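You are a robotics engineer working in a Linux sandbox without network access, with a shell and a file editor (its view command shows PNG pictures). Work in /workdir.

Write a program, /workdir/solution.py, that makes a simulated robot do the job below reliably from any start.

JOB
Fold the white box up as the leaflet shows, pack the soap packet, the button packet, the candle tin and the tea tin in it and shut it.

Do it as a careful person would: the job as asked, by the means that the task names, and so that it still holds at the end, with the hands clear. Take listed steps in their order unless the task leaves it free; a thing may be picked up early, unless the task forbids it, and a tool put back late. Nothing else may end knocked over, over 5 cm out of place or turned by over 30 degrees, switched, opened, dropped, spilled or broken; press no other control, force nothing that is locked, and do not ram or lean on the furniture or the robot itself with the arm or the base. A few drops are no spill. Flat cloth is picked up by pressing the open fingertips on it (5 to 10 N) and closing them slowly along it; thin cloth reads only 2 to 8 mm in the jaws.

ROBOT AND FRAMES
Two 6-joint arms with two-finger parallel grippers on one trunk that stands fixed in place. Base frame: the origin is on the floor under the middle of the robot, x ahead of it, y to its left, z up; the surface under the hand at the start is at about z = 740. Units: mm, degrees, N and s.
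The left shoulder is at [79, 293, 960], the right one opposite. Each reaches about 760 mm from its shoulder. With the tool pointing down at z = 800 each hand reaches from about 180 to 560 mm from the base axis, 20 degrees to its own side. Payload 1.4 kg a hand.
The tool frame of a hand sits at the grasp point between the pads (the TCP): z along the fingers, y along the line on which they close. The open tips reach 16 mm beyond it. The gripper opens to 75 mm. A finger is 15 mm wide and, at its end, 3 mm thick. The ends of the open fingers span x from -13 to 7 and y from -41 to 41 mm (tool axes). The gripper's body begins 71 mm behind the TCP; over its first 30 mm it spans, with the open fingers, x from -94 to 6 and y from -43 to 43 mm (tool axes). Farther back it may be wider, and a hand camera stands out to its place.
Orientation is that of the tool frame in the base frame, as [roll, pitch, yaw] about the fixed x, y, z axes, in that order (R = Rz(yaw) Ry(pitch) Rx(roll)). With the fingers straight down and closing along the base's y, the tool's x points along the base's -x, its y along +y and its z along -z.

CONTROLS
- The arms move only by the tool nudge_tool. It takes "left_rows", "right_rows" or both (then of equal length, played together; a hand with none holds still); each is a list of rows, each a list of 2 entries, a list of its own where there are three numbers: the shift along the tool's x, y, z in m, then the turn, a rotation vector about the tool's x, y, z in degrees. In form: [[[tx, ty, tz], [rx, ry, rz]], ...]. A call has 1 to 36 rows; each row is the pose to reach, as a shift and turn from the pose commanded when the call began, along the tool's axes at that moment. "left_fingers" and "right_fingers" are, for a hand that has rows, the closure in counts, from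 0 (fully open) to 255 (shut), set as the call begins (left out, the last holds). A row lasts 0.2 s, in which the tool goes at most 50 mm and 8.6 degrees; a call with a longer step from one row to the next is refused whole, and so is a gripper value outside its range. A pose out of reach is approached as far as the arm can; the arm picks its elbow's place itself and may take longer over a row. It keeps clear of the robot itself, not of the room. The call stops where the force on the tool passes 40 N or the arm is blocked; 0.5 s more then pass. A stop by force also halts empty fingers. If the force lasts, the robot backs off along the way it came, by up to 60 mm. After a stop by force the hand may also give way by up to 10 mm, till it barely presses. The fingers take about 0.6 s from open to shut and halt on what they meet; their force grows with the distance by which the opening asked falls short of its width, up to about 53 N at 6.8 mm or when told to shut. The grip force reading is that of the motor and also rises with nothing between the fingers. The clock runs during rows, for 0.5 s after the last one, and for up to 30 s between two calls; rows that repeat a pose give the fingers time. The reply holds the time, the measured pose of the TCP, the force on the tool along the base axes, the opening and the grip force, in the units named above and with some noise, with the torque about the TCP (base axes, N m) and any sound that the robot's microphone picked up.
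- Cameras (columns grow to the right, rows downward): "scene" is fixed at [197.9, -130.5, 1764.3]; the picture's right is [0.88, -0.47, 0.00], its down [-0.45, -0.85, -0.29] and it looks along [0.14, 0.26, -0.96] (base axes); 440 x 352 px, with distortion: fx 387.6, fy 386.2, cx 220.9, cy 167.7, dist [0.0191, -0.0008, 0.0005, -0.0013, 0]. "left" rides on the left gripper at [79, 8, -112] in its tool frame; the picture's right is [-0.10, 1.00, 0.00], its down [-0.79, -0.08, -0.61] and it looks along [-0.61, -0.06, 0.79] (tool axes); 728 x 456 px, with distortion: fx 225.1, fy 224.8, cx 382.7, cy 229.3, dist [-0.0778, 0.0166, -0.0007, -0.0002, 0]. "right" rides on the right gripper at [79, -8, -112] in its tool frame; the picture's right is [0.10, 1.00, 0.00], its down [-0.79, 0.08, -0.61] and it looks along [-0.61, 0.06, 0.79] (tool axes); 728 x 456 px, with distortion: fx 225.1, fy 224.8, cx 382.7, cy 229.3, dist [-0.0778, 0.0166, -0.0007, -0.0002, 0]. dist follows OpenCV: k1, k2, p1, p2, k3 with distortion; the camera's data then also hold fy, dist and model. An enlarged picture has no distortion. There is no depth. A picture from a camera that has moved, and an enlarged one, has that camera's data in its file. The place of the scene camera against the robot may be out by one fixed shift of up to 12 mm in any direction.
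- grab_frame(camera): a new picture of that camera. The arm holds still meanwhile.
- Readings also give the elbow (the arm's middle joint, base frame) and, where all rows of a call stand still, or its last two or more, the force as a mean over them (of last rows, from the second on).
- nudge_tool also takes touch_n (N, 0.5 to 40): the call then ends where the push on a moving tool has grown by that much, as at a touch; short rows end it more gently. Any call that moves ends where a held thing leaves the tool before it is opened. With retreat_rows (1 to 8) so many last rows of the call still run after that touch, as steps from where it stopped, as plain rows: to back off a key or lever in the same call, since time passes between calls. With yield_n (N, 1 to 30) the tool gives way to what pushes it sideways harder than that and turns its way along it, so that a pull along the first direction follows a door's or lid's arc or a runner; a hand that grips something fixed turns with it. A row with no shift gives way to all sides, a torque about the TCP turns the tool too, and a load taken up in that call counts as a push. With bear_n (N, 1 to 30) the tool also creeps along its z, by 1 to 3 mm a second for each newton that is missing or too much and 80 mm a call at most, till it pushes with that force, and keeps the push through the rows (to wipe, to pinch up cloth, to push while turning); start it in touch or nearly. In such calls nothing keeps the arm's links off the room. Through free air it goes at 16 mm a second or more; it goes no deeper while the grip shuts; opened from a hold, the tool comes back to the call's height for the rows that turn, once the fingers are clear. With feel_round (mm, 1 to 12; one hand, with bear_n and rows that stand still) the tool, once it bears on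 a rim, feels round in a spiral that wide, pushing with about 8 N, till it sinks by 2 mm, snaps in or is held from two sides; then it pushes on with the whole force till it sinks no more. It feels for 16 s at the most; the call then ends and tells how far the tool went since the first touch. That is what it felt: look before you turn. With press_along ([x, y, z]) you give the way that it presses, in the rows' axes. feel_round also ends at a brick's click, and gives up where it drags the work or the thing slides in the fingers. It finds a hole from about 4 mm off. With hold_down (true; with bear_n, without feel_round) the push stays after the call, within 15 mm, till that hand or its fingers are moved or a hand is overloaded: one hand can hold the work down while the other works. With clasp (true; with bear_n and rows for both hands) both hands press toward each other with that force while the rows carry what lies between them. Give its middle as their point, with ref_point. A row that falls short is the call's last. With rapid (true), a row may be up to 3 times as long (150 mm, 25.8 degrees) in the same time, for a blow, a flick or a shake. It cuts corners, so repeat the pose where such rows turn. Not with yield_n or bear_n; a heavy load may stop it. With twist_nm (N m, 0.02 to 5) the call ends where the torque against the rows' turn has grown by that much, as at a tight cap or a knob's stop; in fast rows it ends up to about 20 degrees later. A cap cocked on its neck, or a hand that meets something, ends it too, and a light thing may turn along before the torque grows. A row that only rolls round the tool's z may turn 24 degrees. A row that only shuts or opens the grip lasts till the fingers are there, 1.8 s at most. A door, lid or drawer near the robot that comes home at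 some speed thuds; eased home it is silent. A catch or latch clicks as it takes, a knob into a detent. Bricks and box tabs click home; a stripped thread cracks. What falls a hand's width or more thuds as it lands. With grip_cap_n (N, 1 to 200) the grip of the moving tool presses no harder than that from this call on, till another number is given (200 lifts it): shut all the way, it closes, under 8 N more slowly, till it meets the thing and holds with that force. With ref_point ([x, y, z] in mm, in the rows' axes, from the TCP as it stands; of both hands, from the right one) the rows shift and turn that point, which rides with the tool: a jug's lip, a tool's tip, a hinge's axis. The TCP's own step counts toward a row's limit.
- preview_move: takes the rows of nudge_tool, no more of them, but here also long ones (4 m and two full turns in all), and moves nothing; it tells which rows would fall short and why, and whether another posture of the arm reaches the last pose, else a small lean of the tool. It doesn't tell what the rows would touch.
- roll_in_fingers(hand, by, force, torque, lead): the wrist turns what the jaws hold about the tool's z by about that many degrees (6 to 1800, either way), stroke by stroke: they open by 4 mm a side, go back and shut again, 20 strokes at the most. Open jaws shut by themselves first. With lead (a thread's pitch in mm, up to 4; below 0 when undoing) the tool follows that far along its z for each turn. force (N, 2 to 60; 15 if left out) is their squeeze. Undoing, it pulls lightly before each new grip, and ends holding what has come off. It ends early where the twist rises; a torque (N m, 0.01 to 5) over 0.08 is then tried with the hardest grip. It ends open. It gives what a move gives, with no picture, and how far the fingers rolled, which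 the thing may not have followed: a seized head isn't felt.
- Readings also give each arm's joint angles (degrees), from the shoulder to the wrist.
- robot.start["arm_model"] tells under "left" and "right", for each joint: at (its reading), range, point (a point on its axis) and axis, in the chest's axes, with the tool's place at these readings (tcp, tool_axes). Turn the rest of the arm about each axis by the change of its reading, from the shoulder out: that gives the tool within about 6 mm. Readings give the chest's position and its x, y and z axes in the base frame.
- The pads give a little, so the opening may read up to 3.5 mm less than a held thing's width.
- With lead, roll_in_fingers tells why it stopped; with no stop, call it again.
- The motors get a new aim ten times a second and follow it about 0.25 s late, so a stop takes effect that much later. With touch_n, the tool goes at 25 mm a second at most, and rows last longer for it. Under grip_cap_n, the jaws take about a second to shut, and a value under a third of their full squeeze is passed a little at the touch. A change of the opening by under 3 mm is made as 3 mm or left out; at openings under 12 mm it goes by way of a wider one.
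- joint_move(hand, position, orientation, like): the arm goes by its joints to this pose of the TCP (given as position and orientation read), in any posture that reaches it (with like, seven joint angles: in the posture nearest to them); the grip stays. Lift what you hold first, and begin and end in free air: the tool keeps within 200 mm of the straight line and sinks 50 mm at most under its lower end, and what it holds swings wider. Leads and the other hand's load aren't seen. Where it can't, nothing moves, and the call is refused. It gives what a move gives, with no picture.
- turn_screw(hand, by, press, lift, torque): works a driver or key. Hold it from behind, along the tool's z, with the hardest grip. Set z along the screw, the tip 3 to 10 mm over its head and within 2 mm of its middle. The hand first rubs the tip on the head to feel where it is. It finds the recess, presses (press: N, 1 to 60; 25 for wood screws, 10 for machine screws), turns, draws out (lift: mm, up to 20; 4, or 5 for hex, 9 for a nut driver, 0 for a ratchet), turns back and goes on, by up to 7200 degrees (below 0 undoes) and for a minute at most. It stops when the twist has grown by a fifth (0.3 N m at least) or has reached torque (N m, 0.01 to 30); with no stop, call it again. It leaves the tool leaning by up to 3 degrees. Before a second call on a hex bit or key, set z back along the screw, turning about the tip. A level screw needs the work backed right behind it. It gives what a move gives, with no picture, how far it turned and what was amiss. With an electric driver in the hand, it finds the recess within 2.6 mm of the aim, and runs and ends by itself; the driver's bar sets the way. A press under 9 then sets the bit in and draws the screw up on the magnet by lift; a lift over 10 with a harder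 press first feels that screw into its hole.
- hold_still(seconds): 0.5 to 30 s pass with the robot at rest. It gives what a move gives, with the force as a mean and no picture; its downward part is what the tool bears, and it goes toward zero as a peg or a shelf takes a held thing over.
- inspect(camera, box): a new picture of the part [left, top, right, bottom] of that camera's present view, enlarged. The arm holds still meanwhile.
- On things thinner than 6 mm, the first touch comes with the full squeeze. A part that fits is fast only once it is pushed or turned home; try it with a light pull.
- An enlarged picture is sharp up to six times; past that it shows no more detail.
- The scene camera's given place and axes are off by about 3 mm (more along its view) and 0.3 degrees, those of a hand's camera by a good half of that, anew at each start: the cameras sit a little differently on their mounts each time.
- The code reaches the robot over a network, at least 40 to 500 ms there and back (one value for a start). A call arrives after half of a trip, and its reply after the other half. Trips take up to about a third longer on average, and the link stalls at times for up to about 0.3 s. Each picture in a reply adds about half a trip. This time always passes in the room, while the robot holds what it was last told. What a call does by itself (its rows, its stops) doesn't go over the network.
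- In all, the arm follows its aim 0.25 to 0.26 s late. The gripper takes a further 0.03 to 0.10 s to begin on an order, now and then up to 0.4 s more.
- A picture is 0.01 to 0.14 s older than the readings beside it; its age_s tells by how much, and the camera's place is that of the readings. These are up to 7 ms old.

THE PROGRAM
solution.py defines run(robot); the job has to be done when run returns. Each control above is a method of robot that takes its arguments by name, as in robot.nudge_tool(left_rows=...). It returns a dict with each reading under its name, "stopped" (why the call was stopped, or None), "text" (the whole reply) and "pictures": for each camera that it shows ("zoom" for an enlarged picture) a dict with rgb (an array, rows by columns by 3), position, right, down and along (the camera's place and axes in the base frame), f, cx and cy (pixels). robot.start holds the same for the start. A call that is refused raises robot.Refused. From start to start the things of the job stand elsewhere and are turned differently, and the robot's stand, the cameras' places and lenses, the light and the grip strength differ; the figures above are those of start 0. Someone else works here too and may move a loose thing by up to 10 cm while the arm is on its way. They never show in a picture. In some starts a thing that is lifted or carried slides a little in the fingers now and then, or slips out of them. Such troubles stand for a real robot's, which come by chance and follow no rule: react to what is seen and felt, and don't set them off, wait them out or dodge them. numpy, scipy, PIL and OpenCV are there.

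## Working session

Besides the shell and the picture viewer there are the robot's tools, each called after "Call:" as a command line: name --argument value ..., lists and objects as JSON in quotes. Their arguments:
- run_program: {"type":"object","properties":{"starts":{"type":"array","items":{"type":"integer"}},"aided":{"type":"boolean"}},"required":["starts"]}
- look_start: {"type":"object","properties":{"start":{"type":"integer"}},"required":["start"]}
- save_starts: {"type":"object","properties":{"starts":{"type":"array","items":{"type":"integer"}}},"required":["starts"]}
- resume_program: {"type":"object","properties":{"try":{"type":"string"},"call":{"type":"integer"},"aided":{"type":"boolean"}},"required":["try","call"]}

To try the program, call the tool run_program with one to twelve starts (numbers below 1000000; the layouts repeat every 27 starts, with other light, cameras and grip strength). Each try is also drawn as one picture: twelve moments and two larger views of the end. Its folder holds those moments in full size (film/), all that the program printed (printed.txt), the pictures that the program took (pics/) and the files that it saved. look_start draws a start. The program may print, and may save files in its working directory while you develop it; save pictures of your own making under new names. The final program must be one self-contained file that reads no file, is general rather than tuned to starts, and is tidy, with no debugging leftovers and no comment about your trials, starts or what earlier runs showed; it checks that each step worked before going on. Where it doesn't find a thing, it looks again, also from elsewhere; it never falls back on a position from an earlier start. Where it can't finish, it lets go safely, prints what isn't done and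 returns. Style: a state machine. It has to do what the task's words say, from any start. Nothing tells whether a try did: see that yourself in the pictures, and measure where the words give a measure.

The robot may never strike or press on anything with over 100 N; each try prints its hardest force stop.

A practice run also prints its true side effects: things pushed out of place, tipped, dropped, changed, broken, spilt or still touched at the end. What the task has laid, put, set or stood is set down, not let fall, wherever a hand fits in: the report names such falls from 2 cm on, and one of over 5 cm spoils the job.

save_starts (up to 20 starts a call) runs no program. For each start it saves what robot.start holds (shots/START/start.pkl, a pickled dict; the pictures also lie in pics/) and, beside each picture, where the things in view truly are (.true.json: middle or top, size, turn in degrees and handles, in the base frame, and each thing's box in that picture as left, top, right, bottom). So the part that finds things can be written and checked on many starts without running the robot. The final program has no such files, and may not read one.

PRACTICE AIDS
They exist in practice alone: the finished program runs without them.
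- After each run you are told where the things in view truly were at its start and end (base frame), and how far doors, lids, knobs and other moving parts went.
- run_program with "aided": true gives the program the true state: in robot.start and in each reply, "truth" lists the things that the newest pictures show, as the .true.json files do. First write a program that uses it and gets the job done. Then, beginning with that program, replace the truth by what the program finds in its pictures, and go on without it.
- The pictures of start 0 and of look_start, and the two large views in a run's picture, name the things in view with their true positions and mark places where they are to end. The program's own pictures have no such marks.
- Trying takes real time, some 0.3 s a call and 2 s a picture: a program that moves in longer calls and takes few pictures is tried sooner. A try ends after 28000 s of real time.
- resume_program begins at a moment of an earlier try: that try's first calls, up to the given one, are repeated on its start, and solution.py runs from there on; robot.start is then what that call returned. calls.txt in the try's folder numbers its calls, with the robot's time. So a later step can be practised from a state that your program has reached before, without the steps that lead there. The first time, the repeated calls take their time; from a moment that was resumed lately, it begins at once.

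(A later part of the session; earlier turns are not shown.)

```bash
cd /workdir && wc -l src/*.py && cat src/geom.py src/model.py
```

```text
   202 src/arm.py
    48 src/base0.py
    41 src/devrig.py
    85 src/devrun.py
   154 src/find.py
   406 src/fold.py
   113 src/geom.py
   256 src/job.py
   153 src/model.py
   237 src/scene.py
   166 src/track.py
   157 src/view.py
  2018 total
from collections import Counter
from itertools import product

import numpy as np
import cv2
from scipy.optimize import least_squares
from scipy.spatial.transform import Rotation

HANDS = ('left', 'right')
OTHER = {'left': 'right', 'right': 'left'}
SIDE = {'left': 1.0, 'right': -1.0}
TABLE = 740.0
X, Y, Z = np.eye(3)
DOWN = np.diag([-1.0, 1.0, -1.0])       # fingers straight down, closing along y


# ---------------------------------------------------------------- geometry

def unit(v):
    v = np.asarray(v, float)
    return v / np.linalg.norm(v)


def turn(vector):
    """Rotation matrix of a rotation vector in degrees."""
    return cv2.Rodrigues(np.radians(np.asarray(vector, float)))[0]


def turn_of(R):
    """Rotation vector in degrees of a rotation matrix."""
    return np.degrees(Rotation.from_matrix(R[:3, :3]).as_rotvec())


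def pose(p, R=np.eye(3)):
    T = np.eye(4)
    T[:3, :3], T[:3, 3] = R, p
    return T


def inverse(T):
    return pose(-T[:3, :3].T @ T[:3, 3], T[:3, :3].T)


def apply(T, points):
    return np.asarray(points, float) @ T[:3, :3].T + T[:3, 3]


def about(point, vector):
    """The motion that turns about a point by a rotation vector."""
    R = turn(vector)
    return pose(point - R @ np.asarray(point, float), R)


def blend(A, B, t):
    return pose(A[:3, 3] + t * (B[:3, 3] - A[:3, 3]), turn(t * turn_of(B[:3, :3] @ A[:3, :3].T)) @ A[:3, :3])


def difference(A, B):
    """Shift (mm) and turn (degrees) that lead from pose B to pose A."""
    return np.r_[A[:3, 3] - B[:3, 3], turn_of(A[:3, :3] @ B[:3, :3].T)]


def moved(T, d):
    return pose(T[:3, 3] + d[:3], turn(d[3:]) @ T[:3, :3])


def wrap(angle):
    return (angle + 180.0) % 360.0 - 180.0


class Kinematics:
    """The six joints of one arm."""

    def __init__(self, start, hand):
        model = start['arm_model'][hand]
        self.used = [i for i, axis in enumerate(model['axis']) if np.any(axis)]
        chest = pose(np.round(start['chest position']), np.array(start['chest axes']).T)
        self.at = np.array(model['at'])[self.used]
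        self.low, self.high = np.array(model['range'])[self.used].T
        self.points = apply(chest, np.array(model['point'])[self.used])
        self.axes = np.array([unit(chest[:3, :3] @ model['axis'][i]) for i in self.used])
        self.tool = chest @ pose(model['tcp'], Rotation.from_matrix(np.array(model['tool_axes']).T).as_matrix())

    def chain(self, q):
        """Tool pose, and point and axis of every joint."""
        T, points, axes = np.eye(4), [], []
        for point, axis, angle in zip(self.points, self.axes, q - self.at):
            points.append(apply(T, point))
            axes.append(T[:3, :3] @ axis)
            T = T @ about(point, axis * angle)
        return T @ self.tool, np.array(points), np.array(axes)

    def jacobian(self, q):
        """Tool pose, and its shift (mm) and turn (degrees) for a degree of each joint."""
        T, points, axes = self.chain(q)
        return T, np.vstack([np.radians(np.cross(axes, T[:3, 3] - points)).T, axes.T])

    def solve(self, goal, q):
        """Joint angles for a pose, found from q on, and the room (degrees) left to the nearest joint's end."""
        q = np.array(q, float)
        weight = np.array([1, 1, 1, 3, 3, 3.0])
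        for _ in range(40):
            T, J = self.jacobian(q)
            error = difference(goal, T) * weight
            if np.abs(error).max() < 0.02:
                return q, min((q - self.low).min(), (self.high - q).min())
            J = J * weight[:, None]
            step = np.linalg.solve(J.T @ J + 0.01 * np.eye(6), J.T @ error)
            q += step * min(1.0, 20.0 / np.abs(step).max())
        return q, -99.0


CUBE = np.array([(x, y, z) for x in (-1, 1) for y in (-1, 1) for z in (-1, 1)], float)


# ---------------------------------------------------------------- the box
# Box frame: origin under the middle of the floor, u toward the lid, v to the left, w up.

CARD = 2.8


def _both(half):
    return half + [(u, -v) for u, v in reversed(half)]


def _panels():
    """name: (parent, point on the crease, its axis, outline on the flat blank)."""
    panels = {
        'floor': (None, (0, 0), Z, _both([(69, 96.5), (-69.2, 96.5)])),
        'front': ('floor', (-69.2, 0), Y, _both([(-69.2, 97), (-75, 98.4), (-116.2, 98.4)])),
        'rim': ('front', (-116.2, 0), Y, _both([(-116.2, 94.4), (-123, 94)])),
        'inner': ('rim', (-123, 0), Y, _both([(-123, 94), (-168.7, 91), (-168.7, 69.5), (-171.6, 67.5),
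                                              (-171.6, 37.5), (-168.7, 35.5)])),
        'back': ('floor', (69, 0), -Y, _both([(116.2, 97), (69, 97)])),
        'lid': ('back', (116.2, 0), -Y, _both([(244.3, 93.3), (116.2, 93.3)])),
        'flap': ('lid', (244.3, 0), -Y, _both([(284.1, 75.9), (244.3, 87.6)])),
    }
    for hand in HANDS:
        s = SIDE[hand]
        for name, parent, point, axis, outline in (
                ('side', 'floor', (0, 96.5), s * X, [(66.2, 96.5), (66.2, 143.8), (-66.2, 143.8), (-66.2, 96.5)]),
                ('front ear', hand + ' side', (-65.7, 120), Y,
                 [(-66.2, 100), (-66.2, 142.1), (-105.9, 142.1), (-126.1, 132.1), (-126.1, 100)]),
                ('back ear', hand + ' side', (65.7, 120), -Y,
                 [(120.9, 100), (120.9, 132.1), (100.9, 142.1), (66.2, 142.1), (66.2, 100)]),
                ('wing', 'lid', (180, 92.2), s * X,
                 [(238.7, 93.3), (223.5, 131.4), (166.2, 131.4), (150.9, 124), (138.5, 116), (130.1, 108.4),
                  (124.7, 100.3), (123.1, 93.3)])):
            panels[hand + ' ' + name] = (parent, (point[0], s * point[1]), axis, [(u, s * v) for u, v in outline])
    return panels


PANELS = _panels()
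CREASES = [name for name in PANELS if name != 'floor']
SLOTS = [[(-64.8, s * 35), (-60.3, s * 35), (-60.3, s * 71.7), (-64.8, s * 71.7)] for s in (1, -1)]


def lineage(name):
    """A panel and those that join it to the floor."""
    return [] if name == 'floor' else [name] + lineage(PANELS[name][0])


def _counterclockwise(outline):
    outline = np.array(outline, np.float32)
    return outline if cv2.contourArea(outline, True) > 0 else outline[::-1]


def _inside(outline, points):
    """Which of the points (n x 2) lie in the polygon."""
    a, b = outline[:, None], np.roll(outline, -1, 0)[:, None]
    x, y = points[:, 0], points[:, 1]
    crosses = (a[..., 1] > y) != (b[..., 1] > y)
    at = a[..., 0] + (y - a[..., 1]) * (b[..., 0] - a[..., 0]) / (b[..., 1] - a[..., 1] + 1e-9)
    return (crosses & (x < at)).sum(0) % 2 == 1


OUTLINES = {name: _counterclockwise(panel[3]).astype(float) for name, panel in PANELS.items()}


def _edge_samples(spacing=4.0):
    """Points along the panels' edges: panel, place, outward normal, and the crease that the edge is (or '')."""
    rows = []
    loops = list(OUTLINES.items()) + [('floor', _counterclockwise(slot)[::-1].astype(float)) for slot in SLOTS]
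    for name, outline in loops:
        for a, b in zip(outline, np.roll(outline, -1, 0)):
            length = np.linalg.norm(b - a)
            if length < 4.0:
                continue
            out = np.array([b[1] - a[1], a[0] - b[0]]) / length
            n = max(1, int(length / spacing))
            for t in (np.arange(n) + 0.5) / n:
                p = a + t * (b - a)
                joined = [other for other, o in OUTLINES.items() if other != name and _inside(o, (p + 0.6 * out)[None])[0]]
                crease = '' if not joined else joined[0] if PANELS[joined[0]][0] == name else name
                rows.append((name, p, out, crease))
    return [np.array(column) for column in zip(*rows)]


EDGE_PANEL, EDGE_POINT, EDGE_OUT, EDGE_CREASE = _edge_samples()
EDGE_INDEX = np.array([list(PANELS).index(name) for name in EDGE_PANEL])


class Box:
    """Where the box stands and how far each crease is folded."""

    def __init__(self, place, angles=None):
        self.place = place
        self.angles = dict.fromkeys(CREASES, 0.0) | (angles or {})
        self._frames = None

    def folded(self, angles):
        return Box(self.place, self.angles | angles)

    def frames(self):
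        """For each panel, the motion that takes its points on the flat blank to the room."""
        if self._frames is None:
            frames = self._frames = {'floor': self.place}
            for name in CREASES:
                parent, point, axis, _ = PANELS[name]
                frames[name] = frames[parent] @ about(np.array([*point, CARD / 2]), axis * self.angles[name])
        return self._frames

    def point(self, u, v, w=0.0, panel='floor'):
        return apply(self.frames()[panel], [u, v, w])

    def edges(self):
        """Points along the edges of all panels."""
        frames = np.array(list(self.frames().values()))[EDGE_INDEX]
        return np.einsum('nij,nj->ni', frames[:, :3, :3], np.c_[EDGE_POINT, np.full(len(frames), CARD / 2)]) + frames[:, :3, 3]

    def hits(self, origin, points):
        """For the rays from origin through points: the nearest panel's distance, with 1 at the points."""
        nearest = np.full(len(points), np.inf)
        for name, frame in self.frames().items():
            back = inverse(frame)
            o, p = apply(back, origin), apply(back, points)
            t = (CARD / 2 - o[2]) / (p[:, 2] - o[2] + 1e-9)
            at = o[:2] + t[:, None] * (p[:, :2] - o[:2])
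            hit = (t > 0) & _inside(OUTLINES[name], at)
            if name == 'floor':
                hit &= ~((np.abs(at[:, 0] + 62.5) < 2.3) & (np.abs(np.abs(at[:, 1]) - 53.3) < 18.4))
            nearest = np.where(hit, np.minimum(nearest, t), nearest)
        return nearest


# ---------------------------------------------------------------- the gripper

FINGER_SLICES = [(16, -4, 3), (-8, -27, 8), (-30, -47, 20), (-42, -63, 28), (-55, -94, 28), (-70, -94, 28)]


def gripper_parts(gap):
    """Convex parts of a hand (corners, tool frame)."""
    parts = []
    for s in (1, -1):
        rings = [[(x, s * (gap / 2 + y), z) for x in (7, back) for y in (0, thick)] for z, back, thick in FINGER_SLICES]
        parts += [np.array(a + b, float) for a, b in zip(rings, rings[1:])]
    for xs, ys, zs in (((-94, 8), (-46, 46), (-90, -60)), ((-82, -14), (-31, 31), (-150, -90))):
        parts.append(np.array([(x, y, z) for x in xs for y in ys for z in zs], float))
    return parts


def bracket_parts():
    """The camera on its stalk, and the wrist's motors."""
    return [np.array([(x, y, z) for x in xs for y in ys for z in zs], float)
            for xs, ys, zs in (((-20, 75), (-13, 13), (-125, -113)), ((70, 102), (-20, 20), (-136, -104)),
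                               ((-110, 22), (-66, 66), (-215, -135)))]
```

```bash
cd /workdir && cat src/view.py src/track.py
```

```text
# ---------------------------------------------------------------- pictures

class View:
    """A picture with the pose of its camera (x right, y down, z along the view).

    The card is warmer in colour than the table, in light and shade alike, and its cut edges are warmer still.
    """

    def __init__(self, picture):
        axes = np.array([picture['right'], picture['down'], picture['along']]).T
        self.told = pose(picture['position'], Rotation.from_matrix(axes).as_matrix())
        self.place = self.told.copy()
        self.focal = np.array([picture['f'], picture.get('fy', picture['f'])])
        self.centre = np.array([picture['cx'], picture['cy']])
        self.dist = np.array(picture.get('dist', np.zeros(5)), float)
        self.rgb = picture['rgb']
        level = np.log(cv2.GaussianBlur(self.rgb.astype(np.float32), (0, 0), 0.8) + 6.0)
        self.light = level.mean(2)
        self.tint = level[..., [0, 2]] - level[..., 1:2]
        self.warm = level[..., 0] - level[..., 2]
        self.hidden = np.zeros(self.light.shape, np.uint8)
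        self.smoothed, self.card = {}, None

    @property
    def eye(self):
        return self.place[:3, 3]

    def project(self, points):
        """Pixels of points; NaN for those behind the camera or far outside its view."""
        c = apply(inverse(self.place), points)
        z = np.where(c[..., 2] > 5.0, c[..., 2], np.nan)
        x, y = c[..., 0] / z, c[..., 1] / z
        r2 = x * x + y * y
        r2 = np.where(r2 < 9.0, r2, np.nan)
        k1, k2, p1, p2, k3 = self.dist
        radial = 1 + r2 * (k1 + r2 * (k2 + r2 * k3))
        bent = np.stack([x * radial + 2 * p1 * x * y + p2 * (r2 + 2 * x * x),
                         y * radial + p1 * (r2 + 2 * y * y) + 2 * p2 * x * y], -1)
        return bent * self.focal + self.centre - 0.5

    def on_level(self, pixel, height):
        """The point at a height that a pixel shows."""
        K = np.array([[self.focal[0], 0, self.centre[0] - 0.5], [0, self.focal[1], self.centre[1] - 0.5], [0, 0, 1]])
        criteria = (cv2.TERM_CRITERIA_COUNT, 25, 0)
        flat = cv2.undistortPointsIter(np.array([[pixel]], float), K, self.dist, None, None, criteria)[0, 0]
        ray = self.place[:3, :3] @ [*flat, 1.0]
        return self.eye + ray * (height - self.eye[2]) / ray[2]

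    def sample(self, image, pixels, outside=np.nan):
        pixels = np.nan_to_num(pixels, nan=-99.0).astype(np.float32)
        return cv2.remap(image, pixels[..., 0], pixels[..., 1], cv2.INTER_LINEAR, borderValue=(outside,) * 4)

    def masked(self, image):
        return np.where(self.hidden.reshape(image.shape[:2] + (1,) * (image.ndim - 2)), np.float32('nan'), image)

    def hide(self, tool, parts, margin):
        """Leave out the pixels that a hand covers, with a margin in mm."""
        for part in parts:
            middle = part.mean(0)
            corners = apply(tool, part + margin * np.sign(part - middle))
            t = np.linspace(0, 1, 5)[:, None, None, None]
            pixels = self.project((corners[:, None] * t + corners[None] * (1 - t)).reshape(-1, 3))
            pixels = pixels[np.isfinite(pixels[:, 0])]
            if len(pixels) > 2:
                cv2.fillConvexPoly(self.hidden, cv2.convexHull(np.round(pixels).astype(np.int32)), 1)

    def cover(self, box, without, table):
        """How many more of the pixels that the box covers are of the card's colour than of the table's (warm: table)."""
        if self.card is None:
            self.card = np.nan_to_num(self.masked(np.clip((self.warm - table) / 0.06 - 1, -1, 1)))
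        covered = np.zeros(self.hidden.shape, np.uint8)
        pixels = self.project(box.edges())
        for name in set(PANELS) - set(without):
            own = pixels[(EDGE_PANEL == name) & np.isfinite(pixels[:, 0])]
            if len(own) > 2:
                cv2.fillConvexPoly(covered, cv2.convexHull(np.round(own).astype(np.int32)), 1)
        return self.card[covered > 0].sum()

    def edge_strength(self, pixels, normals, cut, blur):
        """How much the pixels look like the card's outline, or like a cut edge: about 1 or more if they do."""
        if blur not in self.smoothed:
            self.smoothed[blur] = [self.masked(cv2.GaussianBlur(image, (0, 0), blur))
                                   for image in (self.warm, self.warm + 0.3 * self.light)]
        warm, card = self.smoothed[blur]
        near, far = normals * (0.8 + 1.3 * blur), normals * (2.5 + 2.0 * blur)
        step = self.sample(card, pixels - near) - self.sample(card, pixels + near)
        ridge = self.sample(warm, pixels) - np.maximum(self.sample(warm, pixels - far), self.sample(warm, pixels + far))
        return np.where(cut, ridge * (9.0 + 3.0 * blur), step * 11.0)


class Edges:
    """The samples of the box's edges that a view should show: outlines against the table, and cut edges that face it."""

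    def __init__(self, box, view, without=()):
        R, middle = np.array(list(box.frames().values()))[EDGE_INDEX, :3, :3], box.edges()
        out = np.einsum('nij,nj->ni', R[:, :, :2], EDGE_OUT)
        to_eye = view.eye - middle
        distance = np.linalg.norm(to_eye, axis=1)
        width = CARD * np.einsum('ni,ni->n', out, to_eye) * view.focal[0] / distance ** 2
        cut = (EDGE_CREASE == '') & (width > 0.9)
        depth = CARD / 2 * (1 + ~cut * np.sign(np.einsum('ni,ni->n', R[:, :, 2], to_eye)))
        points = middle + R[:, :, 2] * (depth - CARD / 2)[:, None]
        along = np.cross(R[:, :, 2], out)
        across = np.cross(along, to_eye)
        across *= (np.sign(np.einsum('ni,ni->n', across, out)) / np.linalg.norm(across, axis=1))[:, None]
        pixels = view.project(points)
        bent = np.array([abs(box.angles[name]) > 35 if name else True for name in EDGE_CREASE])
        k = np.flatnonzero(bent & ~np.isin(EDGE_PANEL, without) & (view.sample(view.hidden, pixels[None], 1)[0] == 0))
        behind = (box.hits(view.eye, points[k] + 2.0 * across[k]) - 1) * distance[k]
        before = (box.hits(view.eye, points[k] - 0.8 * across[k]) - 1) * distance[k]
        k = k[np.where(cut[k], behind > 5.0, np.isinf(behind)) & (before > -9.0)]
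        self.index, self.depth, self.points, self.pixels, self.cut = k, depth[k], points[k], pixels[k], cut[k]
        self.tangents = view.project(points[k] + along[k]) - self.pixels
        normals = self.tangents[:, ::-1] * [1, -1] / (np.linalg.norm(self.tangents, axis=1)[:, None] + 1e-9)
        outward = np.einsum('ni,ni->n', normals, view.project(points[k] + across[k]) - self.pixels)
        self.normals = normals * np.sign(outward)[:, None]
        self.view = view

    def scores(self, motions, blur, every=1):
        """How well the edges lie on those of the picture after each of the motions."""
        if not len(self.index):
            return np.zeros(len(motions))
        points = self.points[::every] @ motions[:, :3, :3].transpose(0, 2, 1) + motions[:, None, :3, 3]
        strength = self.view.edge_strength(self.view.project(points), self.normals[::every], self.cut[::every], blur)
        return np.nansum(np.clip(strength, 0, 1) - 0.35, axis=1)

    def match(self, reach):
        """Look across each edge, up to reach pixels, for where the picture has it."""
        steps = np.arange(-reach - 0.5, reach + 0.6, 0.5)
        self.found, self.expected = np.zeros((2, len(self.index)), bool)
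        self.seen = self.pixels
        if not len(self.index):
            return self
        lines = self.pixels + steps[:, None, None] * self.normals
        strength = np.mean([self.view.edge_strength(lines + t * self.tangents, self.normals, self.cut, 0.6)
                            for t in (-1.3, 0.0, 1.3)], axis=0)
        before, here, after = strength[:-2], strength[1:-1], strength[2:]
        merit = np.where((here >= before) & (here > after), np.minimum(here, 2.0), 0.0)
        best = (merit * (1 - 0.5 * (steps[1:-1, None] / (reach + 1)) ** 2)).argmax(0), np.arange(len(self.index))
        a, b, c = before[best], here[best], after[best]
        offset = steps[1:-1][best[0]] + 0.25 * (a - c) / np.minimum(a - 2 * b + c, -1e-6)
        self.expected = np.isfinite(strength[len(steps) // 2 - 2:len(steps) // 2 + 3]).all(0)
        self.found = self.expected & (merit[best] > 0.45)
        self.seen = self.pixels + offset[:, None] * self.normals
        return self

    def errors(self, box):
        """For each edge sample found: its place, how far (pixels) the model lies from it, and that error's gradient."""
        index = self.index[self.found]
        frames = np.array(list(box.frames().values()))[EDGE_INDEX[index]]
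        points = np.einsum('nij,nj->ni', frames[:, :3, :3], np.c_[EDGE_POINT[index], self.depth[self.found]])
        points += frames[:, :3, 3]
        pixels = self.view.project(points + np.r_[np.zeros((1, 3)), 0.1 * np.eye(3)][:, None])
        errors = np.nan_to_num(np.einsum('kni,ni->kn', pixels - self.seen[self.found], self.normals[self.found]))
        return points, errors[0], (errors[1:] - errors[0]).T / 0.1


# ---------------------------------------------------------------- following the box

ANCESTORS = np.array([[crease in lineage(name) for crease in CREASES] for name in PANELS])


class Tracker:
    """Fits the box, the arms' errors and the cameras' mounts to pictures, and keeps how sure each of them is.

    The state's parts: the box's shift and turn, its creases, and each arm's joint offsets, camera mount and base.
    """
    PLACE, FOLDS = slice(0, 6), slice(6, 20)
    JOINTS = {'left': slice(20, 26), 'right': slice(26, 32)}
    MOUNT = {'left': slice(32, 38), 'right': slice(38, 44)}
    BASE = {'left': slice(44, 50), 'right': slice(50, 56)}
    SIZE = 56
    PLAY = np.array([0.05, 0.05, 0.05, 0.1, 0.1, 0.1])    # degrees of backlash, anew in every picture

    def __init__(self, rig):
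        self.rig, self.box, self.tints = rig, None, {}      # tints: the table's colour in each camera
        self.mounts = {hand: np.eye(4) for hand in HANDS}
        mount, joints, base = [1.3, 1.3, 1.3, 0.15, 0.15, 0.15], [1, 1, 1.5, 2.5, 2.5, 2.5], [8, 4, 3, 0.6, 0.8, 0.01]
        self.spread = np.diag(np.r_[40, 40, 0.3, 0.01, 0.01, 10, np.full(len(CREASES), 0.01), joints, joints,
                                    mount, mount, base, base] ** 2)
        self.found = self.expected = dict.fromkeys(PANELS, 0)

    def doubt(self, shift, spin, folds):
        """The box may have slid or turned, and its creases may have moved, by about so much."""
        self.spread[[0, 1, 5], [0, 1, 5]] += np.array([shift, shift, spin]) ** 2
        for name, degrees in folds.items():
            k = self.FOLDS.start + CREASES.index(name)
            self.spread[k, k] += degrees ** 2

    def view(self, hand, picture):
        """The picture that a hand's camera has just taken, with the arms masked out."""
        view, own = View(picture), self.rig.arms[hand]
        view.hand, view.q, view.on_hand = hand, own.q + own.slack, inverse(own.reading) @ view.told
        self.seat(view)
        view.hide(own.place, gripper_parts(own.gap), 2.5)
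        other = self.rig.arms[OTHER[hand]]
        view.hide(other.place, gripper_parts(other.gap) + bracket_parts(), 5.0)
        joints = other.true_chain(other.q)[1]
        for a, b in ((1, 2), (2, 3), (3, 4)):
            for p in np.linspace(joints[a], joints[b], 6):
                view.hide(pose(p), [42.0 * CUBE], 0.0)
        return view

    def seat(self, view, play=0.0):
        """Give a view its camera's true pose."""
        tool, view.joints, view.axes = self.rig.arms[view.hand].true_chain(view.q + play)
        view.place = tool @ view.on_hand @ self.mounts[view.hand]

    def save(self):
        return self.box, self.spread.copy(), dict(self.mounts), [(arm.offsets, arm.base) for arm in self.rig.arms.values()]

    def restore(self, saved):
        self.box, self.spread, self.mounts = saved[0], saved[1].copy(), dict(saved[2])
        for arm, errors in zip(self.rig.arms.values(), saved[3]):
            arm.offsets, arm.base = errors

    def step(self, d):
        angles = {name: self.box.angles[name] + change for name, change in zip(CREASES, d[self.FOLDS])}
        self.box = Box(moved(self.box.place, d[self.PLACE]), angles)
        for hand, arm in self.rig.arms.items():
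            arm.offsets = arm.offsets + d[self.JOINTS[hand]]
            shift, spin = d[self.BASE[hand]].reshape(2, 3)
            arm.base = pose(shift) @ about(arm.points[0], spin) @ arm.base
            self.mounts[hand] = self.mounts[hand] @ moved(np.eye(4), d[self.MOUNT[hand]])

    def slopes(self, edges):
        """The edges' errors, and how they change with the state and with the joints' play."""
        view = edges.view
        points, errors, gradient = edges.errors(self.box)

        def turning(centres, axes):
            return np.radians(np.einsum('nki,ki->nk', np.cross(points[:, None] - centres, gradient[:, None]), axes))

        J = np.zeros((len(errors), self.SIZE))
        J[:, self.PLACE] = np.c_[gradient, turning(self.box.place[None, :3, 3], np.eye(3))]
        frames = self.box.frames()
        centres = np.array([apply(frames[name], [*PANELS[name][1], CARD / 2]) for name in CREASES])
        axes = np.array([frames[name][:3, :3] @ PANELS[name][2] for name in CREASES])
        J[:, self.FOLDS] = turning(centres, axes) * ANCESTORS[EDGE_INDEX[edges.index[edges.found]]]
        J[:, self.MOUNT[view.hand]] = -np.c_[gradient @ view.place[:3, :3], turning(view.eye[None], view.place[:3, :3].T)]
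        J[:, self.JOINTS[view.hand]] = play = -turning(view.joints, view.axes)
        J[:, self.BASE[view.hand]] = -np.c_[gradient, turning(view.joints[:1], np.eye(3))]
        return errors, J, play

    def fit(self, views, reaches, apparent=None):
        """Bring the state to what the views show. Gives the share of the expected edges that were found in place.

        apparent: the box as each view seems to show it, where that is far from what the state would have it show.
        """
        size = self.SIZE + 6 * len(views)
        prior = np.diag(np.r_[np.zeros(self.SIZE), np.tile(self.PLAY ** -2, len(views))])
        prior[:self.SIZE, :self.SIZE] = np.linalg.inv(self.spread)
        total = np.zeros(size)
        plays = total[self.SIZE:].reshape(-1, 6)
        for view in views:
            self.seat(view)
        for reach in reaches:
            matches = [Edges(box, view).match(reach) for view, box in zip(views, apparent or [self.box] * len(views))]
            for scale in [40.0, 20.0, 10.0] * bool(apparent) + [0.3 * reach] * 3:
                H, g, fitting = prior.copy(), prior @ total, []
                for k, edges in enumerate(matches):
                    errors, J, play = self.slopes(edges)
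                    J = np.c_[J, np.zeros((len(J), 6 * k)), play, np.zeros((len(J), 6 * (len(views) - k - 1)))]
                    weight = 1 / (1 + (errors / scale) ** 2) ** 2 / (0.2 + 0.3 * reach) ** 2
                    H += J.T @ (J * weight[:, None])
                    g += J.T @ (weight * errors)
                    fitting.append(edges.index[edges.found][np.abs(errors) < 1.3])
                d = -np.linalg.solve(H, g)
                total += d
                self.step(d)
                for view, play in zip(views, plays):
                    self.seat(view, play)
            apparent = None
        self.spread = np.linalg.inv(H)[:self.SIZE, :self.SIZE]
        self.found, self.expected = (
            dict(zip(PANELS, np.bincount(EDGE_INDEX[np.concatenate(index)], minlength=len(PANELS))))
            for index in (fitting, [edges.index[edges.expected] for edges in matches]))
        return sum(self.found.values()) / max(sum(self.expected.values()), 40)

    def search_place(self, views, steps, step, without):
        """Try the box at so many steps (mm) to each side, and turned a little, and keep the best place."""
        shifts = step * np.arange(-steps, steps + 1)
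        spins = 0.45 * step * np.arange(-(steps // 2), steps // 2 + 1)
        middle = self.box.point(50, 0)
        motions = np.array([pose([x, y, 0]) @ spun for spun in [about(middle, spin * Z) for spin in spins]
                            for x in shifts for y in shifts])
        scores = sum(Edges(self.box, view, without).scores(motions, 0.55 * step, 3) for view in views)
        self.box = Box(motions[np.argmax(scores)] @ self.box.place, self.box.angles)

    def search_folds(self, views, choice, without):
        """Try each set of angles, and keep the best; among equals, the nearest to the present one."""
        def merit(angles):
            box, change = self.box.folded(angles), sum(abs(angle - self.box.angles[name]) for name, angle in angles.items())
            cover = sum(view.cover(box, without, -np.diff(self.tints[view.hand])) for view in views)
            edges = sum(Edges(box, view, without).scores(np.eye(4)[None], 1.2)[0] for view in views if len(choice) < 80)
            return 0.015 * cover + edges - 0.01 * change

        self.box = self.box.folded(max(choice, key=merit))

    def follow(self, views, choices, far=False):
        """Find the box again after it was handled. Each of the choices lists the angles that some creases may have."""
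        def beyond(names):
            return [panel for panel in PANELS if set(lineage(panel)) & names]

        for view in views:
            self.seat(view)
        names = [{name for angles in choice for name in angles} for choice in choices]
        handled = left = set().union(*names)
        if far:
            self.search_place(views, 14, 8.0, beyond(left))
        self.search_place(views, 7, 3.0, beyond(left))
        for choice, settled in zip(choices, names):
            left = left - settled
            self.search_folds(views, choice, beyond(left))
        self.doubt(15.0, 6.0, {name: 3.0 if name in handled or abs(angle) > 3 else 0.2 for name, angle in self.box.angles.items()})
        return self.fit(views, (5, 3, 2))


def span(ranges, step=3.0):
    """All sets of angles within the given ranges of some creases."""
    return [dict(zip(ranges, angles)) for angles in product(*(np.arange(low, high + 1, step) for low, high in ranges.values()))]
```

```bash
cd /workdir && cat src/arm.py
```

```text
# ---------------------------------------------------------------- the arms

TIP = np.array([1.5, 0.0, 16.0])        # between the fingers' ends


class Failure(Exception):
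    """Something went wrong that another try may mend."""


class Exhausted(Failure):
    """Something was tried as often as makes sense."""


def first(options):
    """The first of the ways that are within reach."""
    for option in options:
        return option
    raise Failure('that is out of reach')


class Arm(Kinematics):
    """One arm: what it reads, what it was told, and where its hand truly is."""

    BACKLASH = np.array([0.11, 0.0, 0.0, 0.05, 0.05, 0.03])
    STIFFNESS = np.radians([72.0, 72.0, 72.0, 10.5, 10.5, 7.0])     # N m for a degree

    def __init__(self, start, hand):
        super().__init__(start, hand)
        self.hand = hand
        self.offsets = np.zeros(6)          # degrees between the motors' readings and the links
        self.base = np.eye(4)               # how the arm's base stands against its model
        self.slack = np.zeros(6)            # where each link lies in its backlash
        self.take(start)
        self.told, self.told_q, self.home = self.reading, self.q, self.q
        self.strain = np.zeros(6)           # degrees of the command that only serve to push

    def take(self, reply):
        angles = reply[self.hand + '_orientation']
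        self.reading = pose(reply[self.hand + '_position'], Rotation.from_euler('xyz', angles, degrees=True).as_matrix())
        self.q = self.solve(self.reading, np.array(reply[self.hand + '_joint angles'])[self.used])[0]
        self.joint_angles = list(reply[self.hand + '_joint angles'])
        self.gap = reply[self.hand + '_finger_gap']

    def sag(self, q):
        """Degrees that the joints give under the hand's weight."""
        T, points, axes = self.chain(q)
        lever = (apply(T, [-44, 0, -95]) - points) / 1000
        return np.einsum('ni,ni->n', axes, np.cross(lever, -10.0 * Z)) * [0, 0, 0.1, 0.45, 0.35, 0]

    def true_chain(self, q):
        """Like chain, for the motors' angles q, with all that is known of the arm's errors."""
        T, points, axes = self.chain(q + self.offsets + self.sag(q))
        return self.base @ T, apply(self.base, points), axes @ self.base[:3, :3].T

    @property
    def place(self):
        """Where the hand truly is."""
        return self.true_chain(self.q + self.slack)[0]

    @property
    def aim(self):
        """Where the hand would truly be if it had followed its command."""
        return self.true_chain(self.told_q - self.strain)[0]

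    def strain_for(self, q, force, tip):
        """How far the command must lie beyond q for a point of the tool to push with a force."""
        T, points, axes = self.true_chain(q)
        return np.einsum('ni,ni->n', axes, np.cross((apply(T, tip) - points) / 1000, force)) / self.STIFFNESS

    def push(self, tip=TIP):
        """The force with which a point of the tool pushes, from how far the joints lag behind their command."""
        slopes = np.array([self.strain_for(self.q, axis, tip) for axis in np.eye(3)]).T
        return np.linalg.lstsq(slopes, self.told_q - self.q, rcond=None)[0]

    def motors_for(self, goal, near):
        """The motors' angles that truly put the hand at goal, and the room left to the joints' ends."""
        links, room = self.solve(inverse(self.base) @ goal, near + self.offsets)
        q = links - self.offsets - self.sag(links)
        return q, min((q - self.low).min(), (self.high - q).min()) if room > -90 else room

    def clearance(self, q):
        """How far (mm) the hand and the wrist stay off the robot's own body."""
        T, points, _ = self.chain(q)
        parts = [(apply(T, [79, 0, -112]), 42), (apply(T, [-94, 0, -70]), 50), (T[:3, 3], 30), (points[4], 68), (points[3], 85)]
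        return min(np.hypot(max(p[0] - 150, 0), max(p[2] - 840, 0)) - size for p, size in parts)

    def reaches(self, path):
        """Whether the hand gets to each of these poses with room to spare."""
        q = self.home
        for goal in path:
            q, room = self.motors_for(goal, q)
            if room < 7 or self.clearance(q) < 5 or self.motors_for(pose(0.025 * (goal[:3, 3] - self.points[1])) @ goal, q)[1] < 0:
                return False
        return True

    def played(self, rows):
        """The arm has been told these motor angles."""
        for q, self.strain in rows:
            self.slack = np.clip(self.slack - 0.3 * (q + self.strain - self.told_q), -self.BACKLASH, self.BACKLASH)
            self.told_q = q + self.strain
        self.told = self.chain(self.told_q)[0]


class Rig:
    """Both arms. Paths are true poses of the hands in the base frame."""

    def __init__(self, robot):
        self.robot = robot
        self.arms = {hand: Arm(robot.start, hand) for hand in HANDS}
        self.heard = ''

    def call(self, control, **arguments):
        try:
            reply = getattr(self.robot, control)(**arguments)
        except self.robot.Refused as refusal:
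            raise Failure(f'{control} was refused: {refusal}')
        if control not in ('preview_move', 'grab_frame'):
            self.heard += reply.get('heard') or ''
            for arm in self.arms.values():
                arm.take(reply)
        return reply

    def plan(self, paths, speed, spin, pushes):
        """Motor angles and strain for each row along the paths, which are played side by side, leg for leg."""
        legs = max(len(path) for path in paths.values())
        paths = {hand: [self.arms[hand].aim] + path + path[-1:] * (legs - len(path)) for hand, path in paths.items()}
        strains = {}
        for hand, path in paths.items():
            arm, (forces, tip) = self.arms[hand], pushes.get(hand, (np.zeros(3), TIP))
            q, strains[hand] = arm.told_q - arm.strain, [arm.strain]
            for goal, force in zip(path[1:], np.broadcast_to(forces, (legs, 3))):
                q = arm.motors_for(goal, q)[0] if force.any() else q
                strains[hand].append(arm.strain_for(q, force, tip))
        clock = [0.0]
        for leg in range(legs):
            time = 0.01
            for hand, path in paths.items():
                d, more = difference(path[leg + 1], path[leg]), np.abs(strains[hand][leg + 1] - strains[hand][leg]).max()
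                time = max(time, np.linalg.norm(d[:3]) / speed + more / 25.0, np.linalg.norm(d[3:]) / spin + more / 10.0)
            clock.append(clock[-1] + time / 0.2)
            if clock[-1] - clock[-2] > 0.7:
                clock[-1] = np.ceil(clock[-1])
        rows = {hand: [(self.arms[hand].told_q - self.arms[hand].strain, None)] for hand in paths}
        for t in np.minimum(np.arange(1, np.ceil(clock[-1]) + 1), clock[-1]):
            leg = min(np.searchsorted(clock, t) - 1, legs - 1)
            part = (t - clock[leg]) / (clock[leg + 1] - clock[leg])
            for hand, path in paths.items():
                goal = blend(path[leg], path[leg + 1], part)
                q, room = self.arms[hand].motors_for(goal, rows[hand][-1][0])
                if room < 1.5:
                    raise Failure(f'the {hand} hand cannot reach {goal[:3, 3].round()}')
                rows[hand].append((q, (1 - part) * strains[hand][leg] + part * strains[hand][leg + 1]))
        return {hand: qs[1:] for hand, qs in rows.items()}

    def move(self, paths, speed=150.0, spin=38.0, gaps=None, dwell=0, pushes=None, **options):
        """Move the hands through their poses, at so many mm and degrees a second.

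        gaps: the openings (mm) to set at the beginning. dwell: rows to stand still at the end.
        pushes: for a hand, the force to push with (or one for each pose) and the point of the tool that pushes.
        """
        paths = {hand: path if isinstance(path, list) else [path] for hand, path in paths.items()}
        for hand, gap in (gaps or {}).items():
            paths.setdefault(hand, [self.arms[hand].aim])
            options[hand + '_fingers'] = int(round(np.clip(255 * (1 - gap / 75), 0, 255)))
        rows = {hand: qs + qs[-1:] * dwell for hand, qs in self.plan(paths, speed, spin, pushes or {}).items()}
        for begin in range(0, len(next(iter(rows.values()))), 36):
            part = {}
            for hand, qs in rows.items():
                arm = self.arms[hand]
                steps = [inverse(arm.told) @ arm.chain(q + strain)[0] for q, strain in qs[begin:begin + 36]]
                part[hand + '_rows'] = [[(T[:3, 3] / 1000).tolist(), turn_of(T).tolist()] for T in steps]
            preview = self.call('preview_move', **part)['text']
            if 'fall short' in preview:
                raise Failure(preview)
            stopped = self.call('nudge_tool', **part, **options)['stopped']
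            if stopped:
                for arm in self.arms.values():
                    arm.played([(arm.q, np.zeros(6))])
                raise Failure(stopped)
            for hand, qs in rows.items():
                self.arms[hand].played(qs[begin:begin + 36])

    def grip(self, hand, gap, force=200.0):
        """Set the fingers of a hand that stands free, and give the opening that they come to."""
        self.move({}, gaps={hand: gap}, dwell=3 if force > 15 else 7, grip_cap_n=force)
        return self.arms[hand].gap

    def wait(self, seconds):
        self.call('hold_still', seconds=seconds)

    def picture(self, hand):
        return self.call('grab_frame', camera=hand)['pictures'][hand]

    def settle(self):
        """After a stop the commanded poses are only roughly known: command, in free air, those that are read."""
        for hand, arm in self.arms.items():
            T, q = arm.reading, arm.q
            angles = Rotation.from_matrix(T[:3, :3]).as_euler('xyz', degrees=True)
            self.call('joint_move', hand=hand, position=T[:3, 3].tolist(), orientation=angles.tolist(), like=arm.joint_angles)
            arm.played([(q, np.zeros(6))])
```

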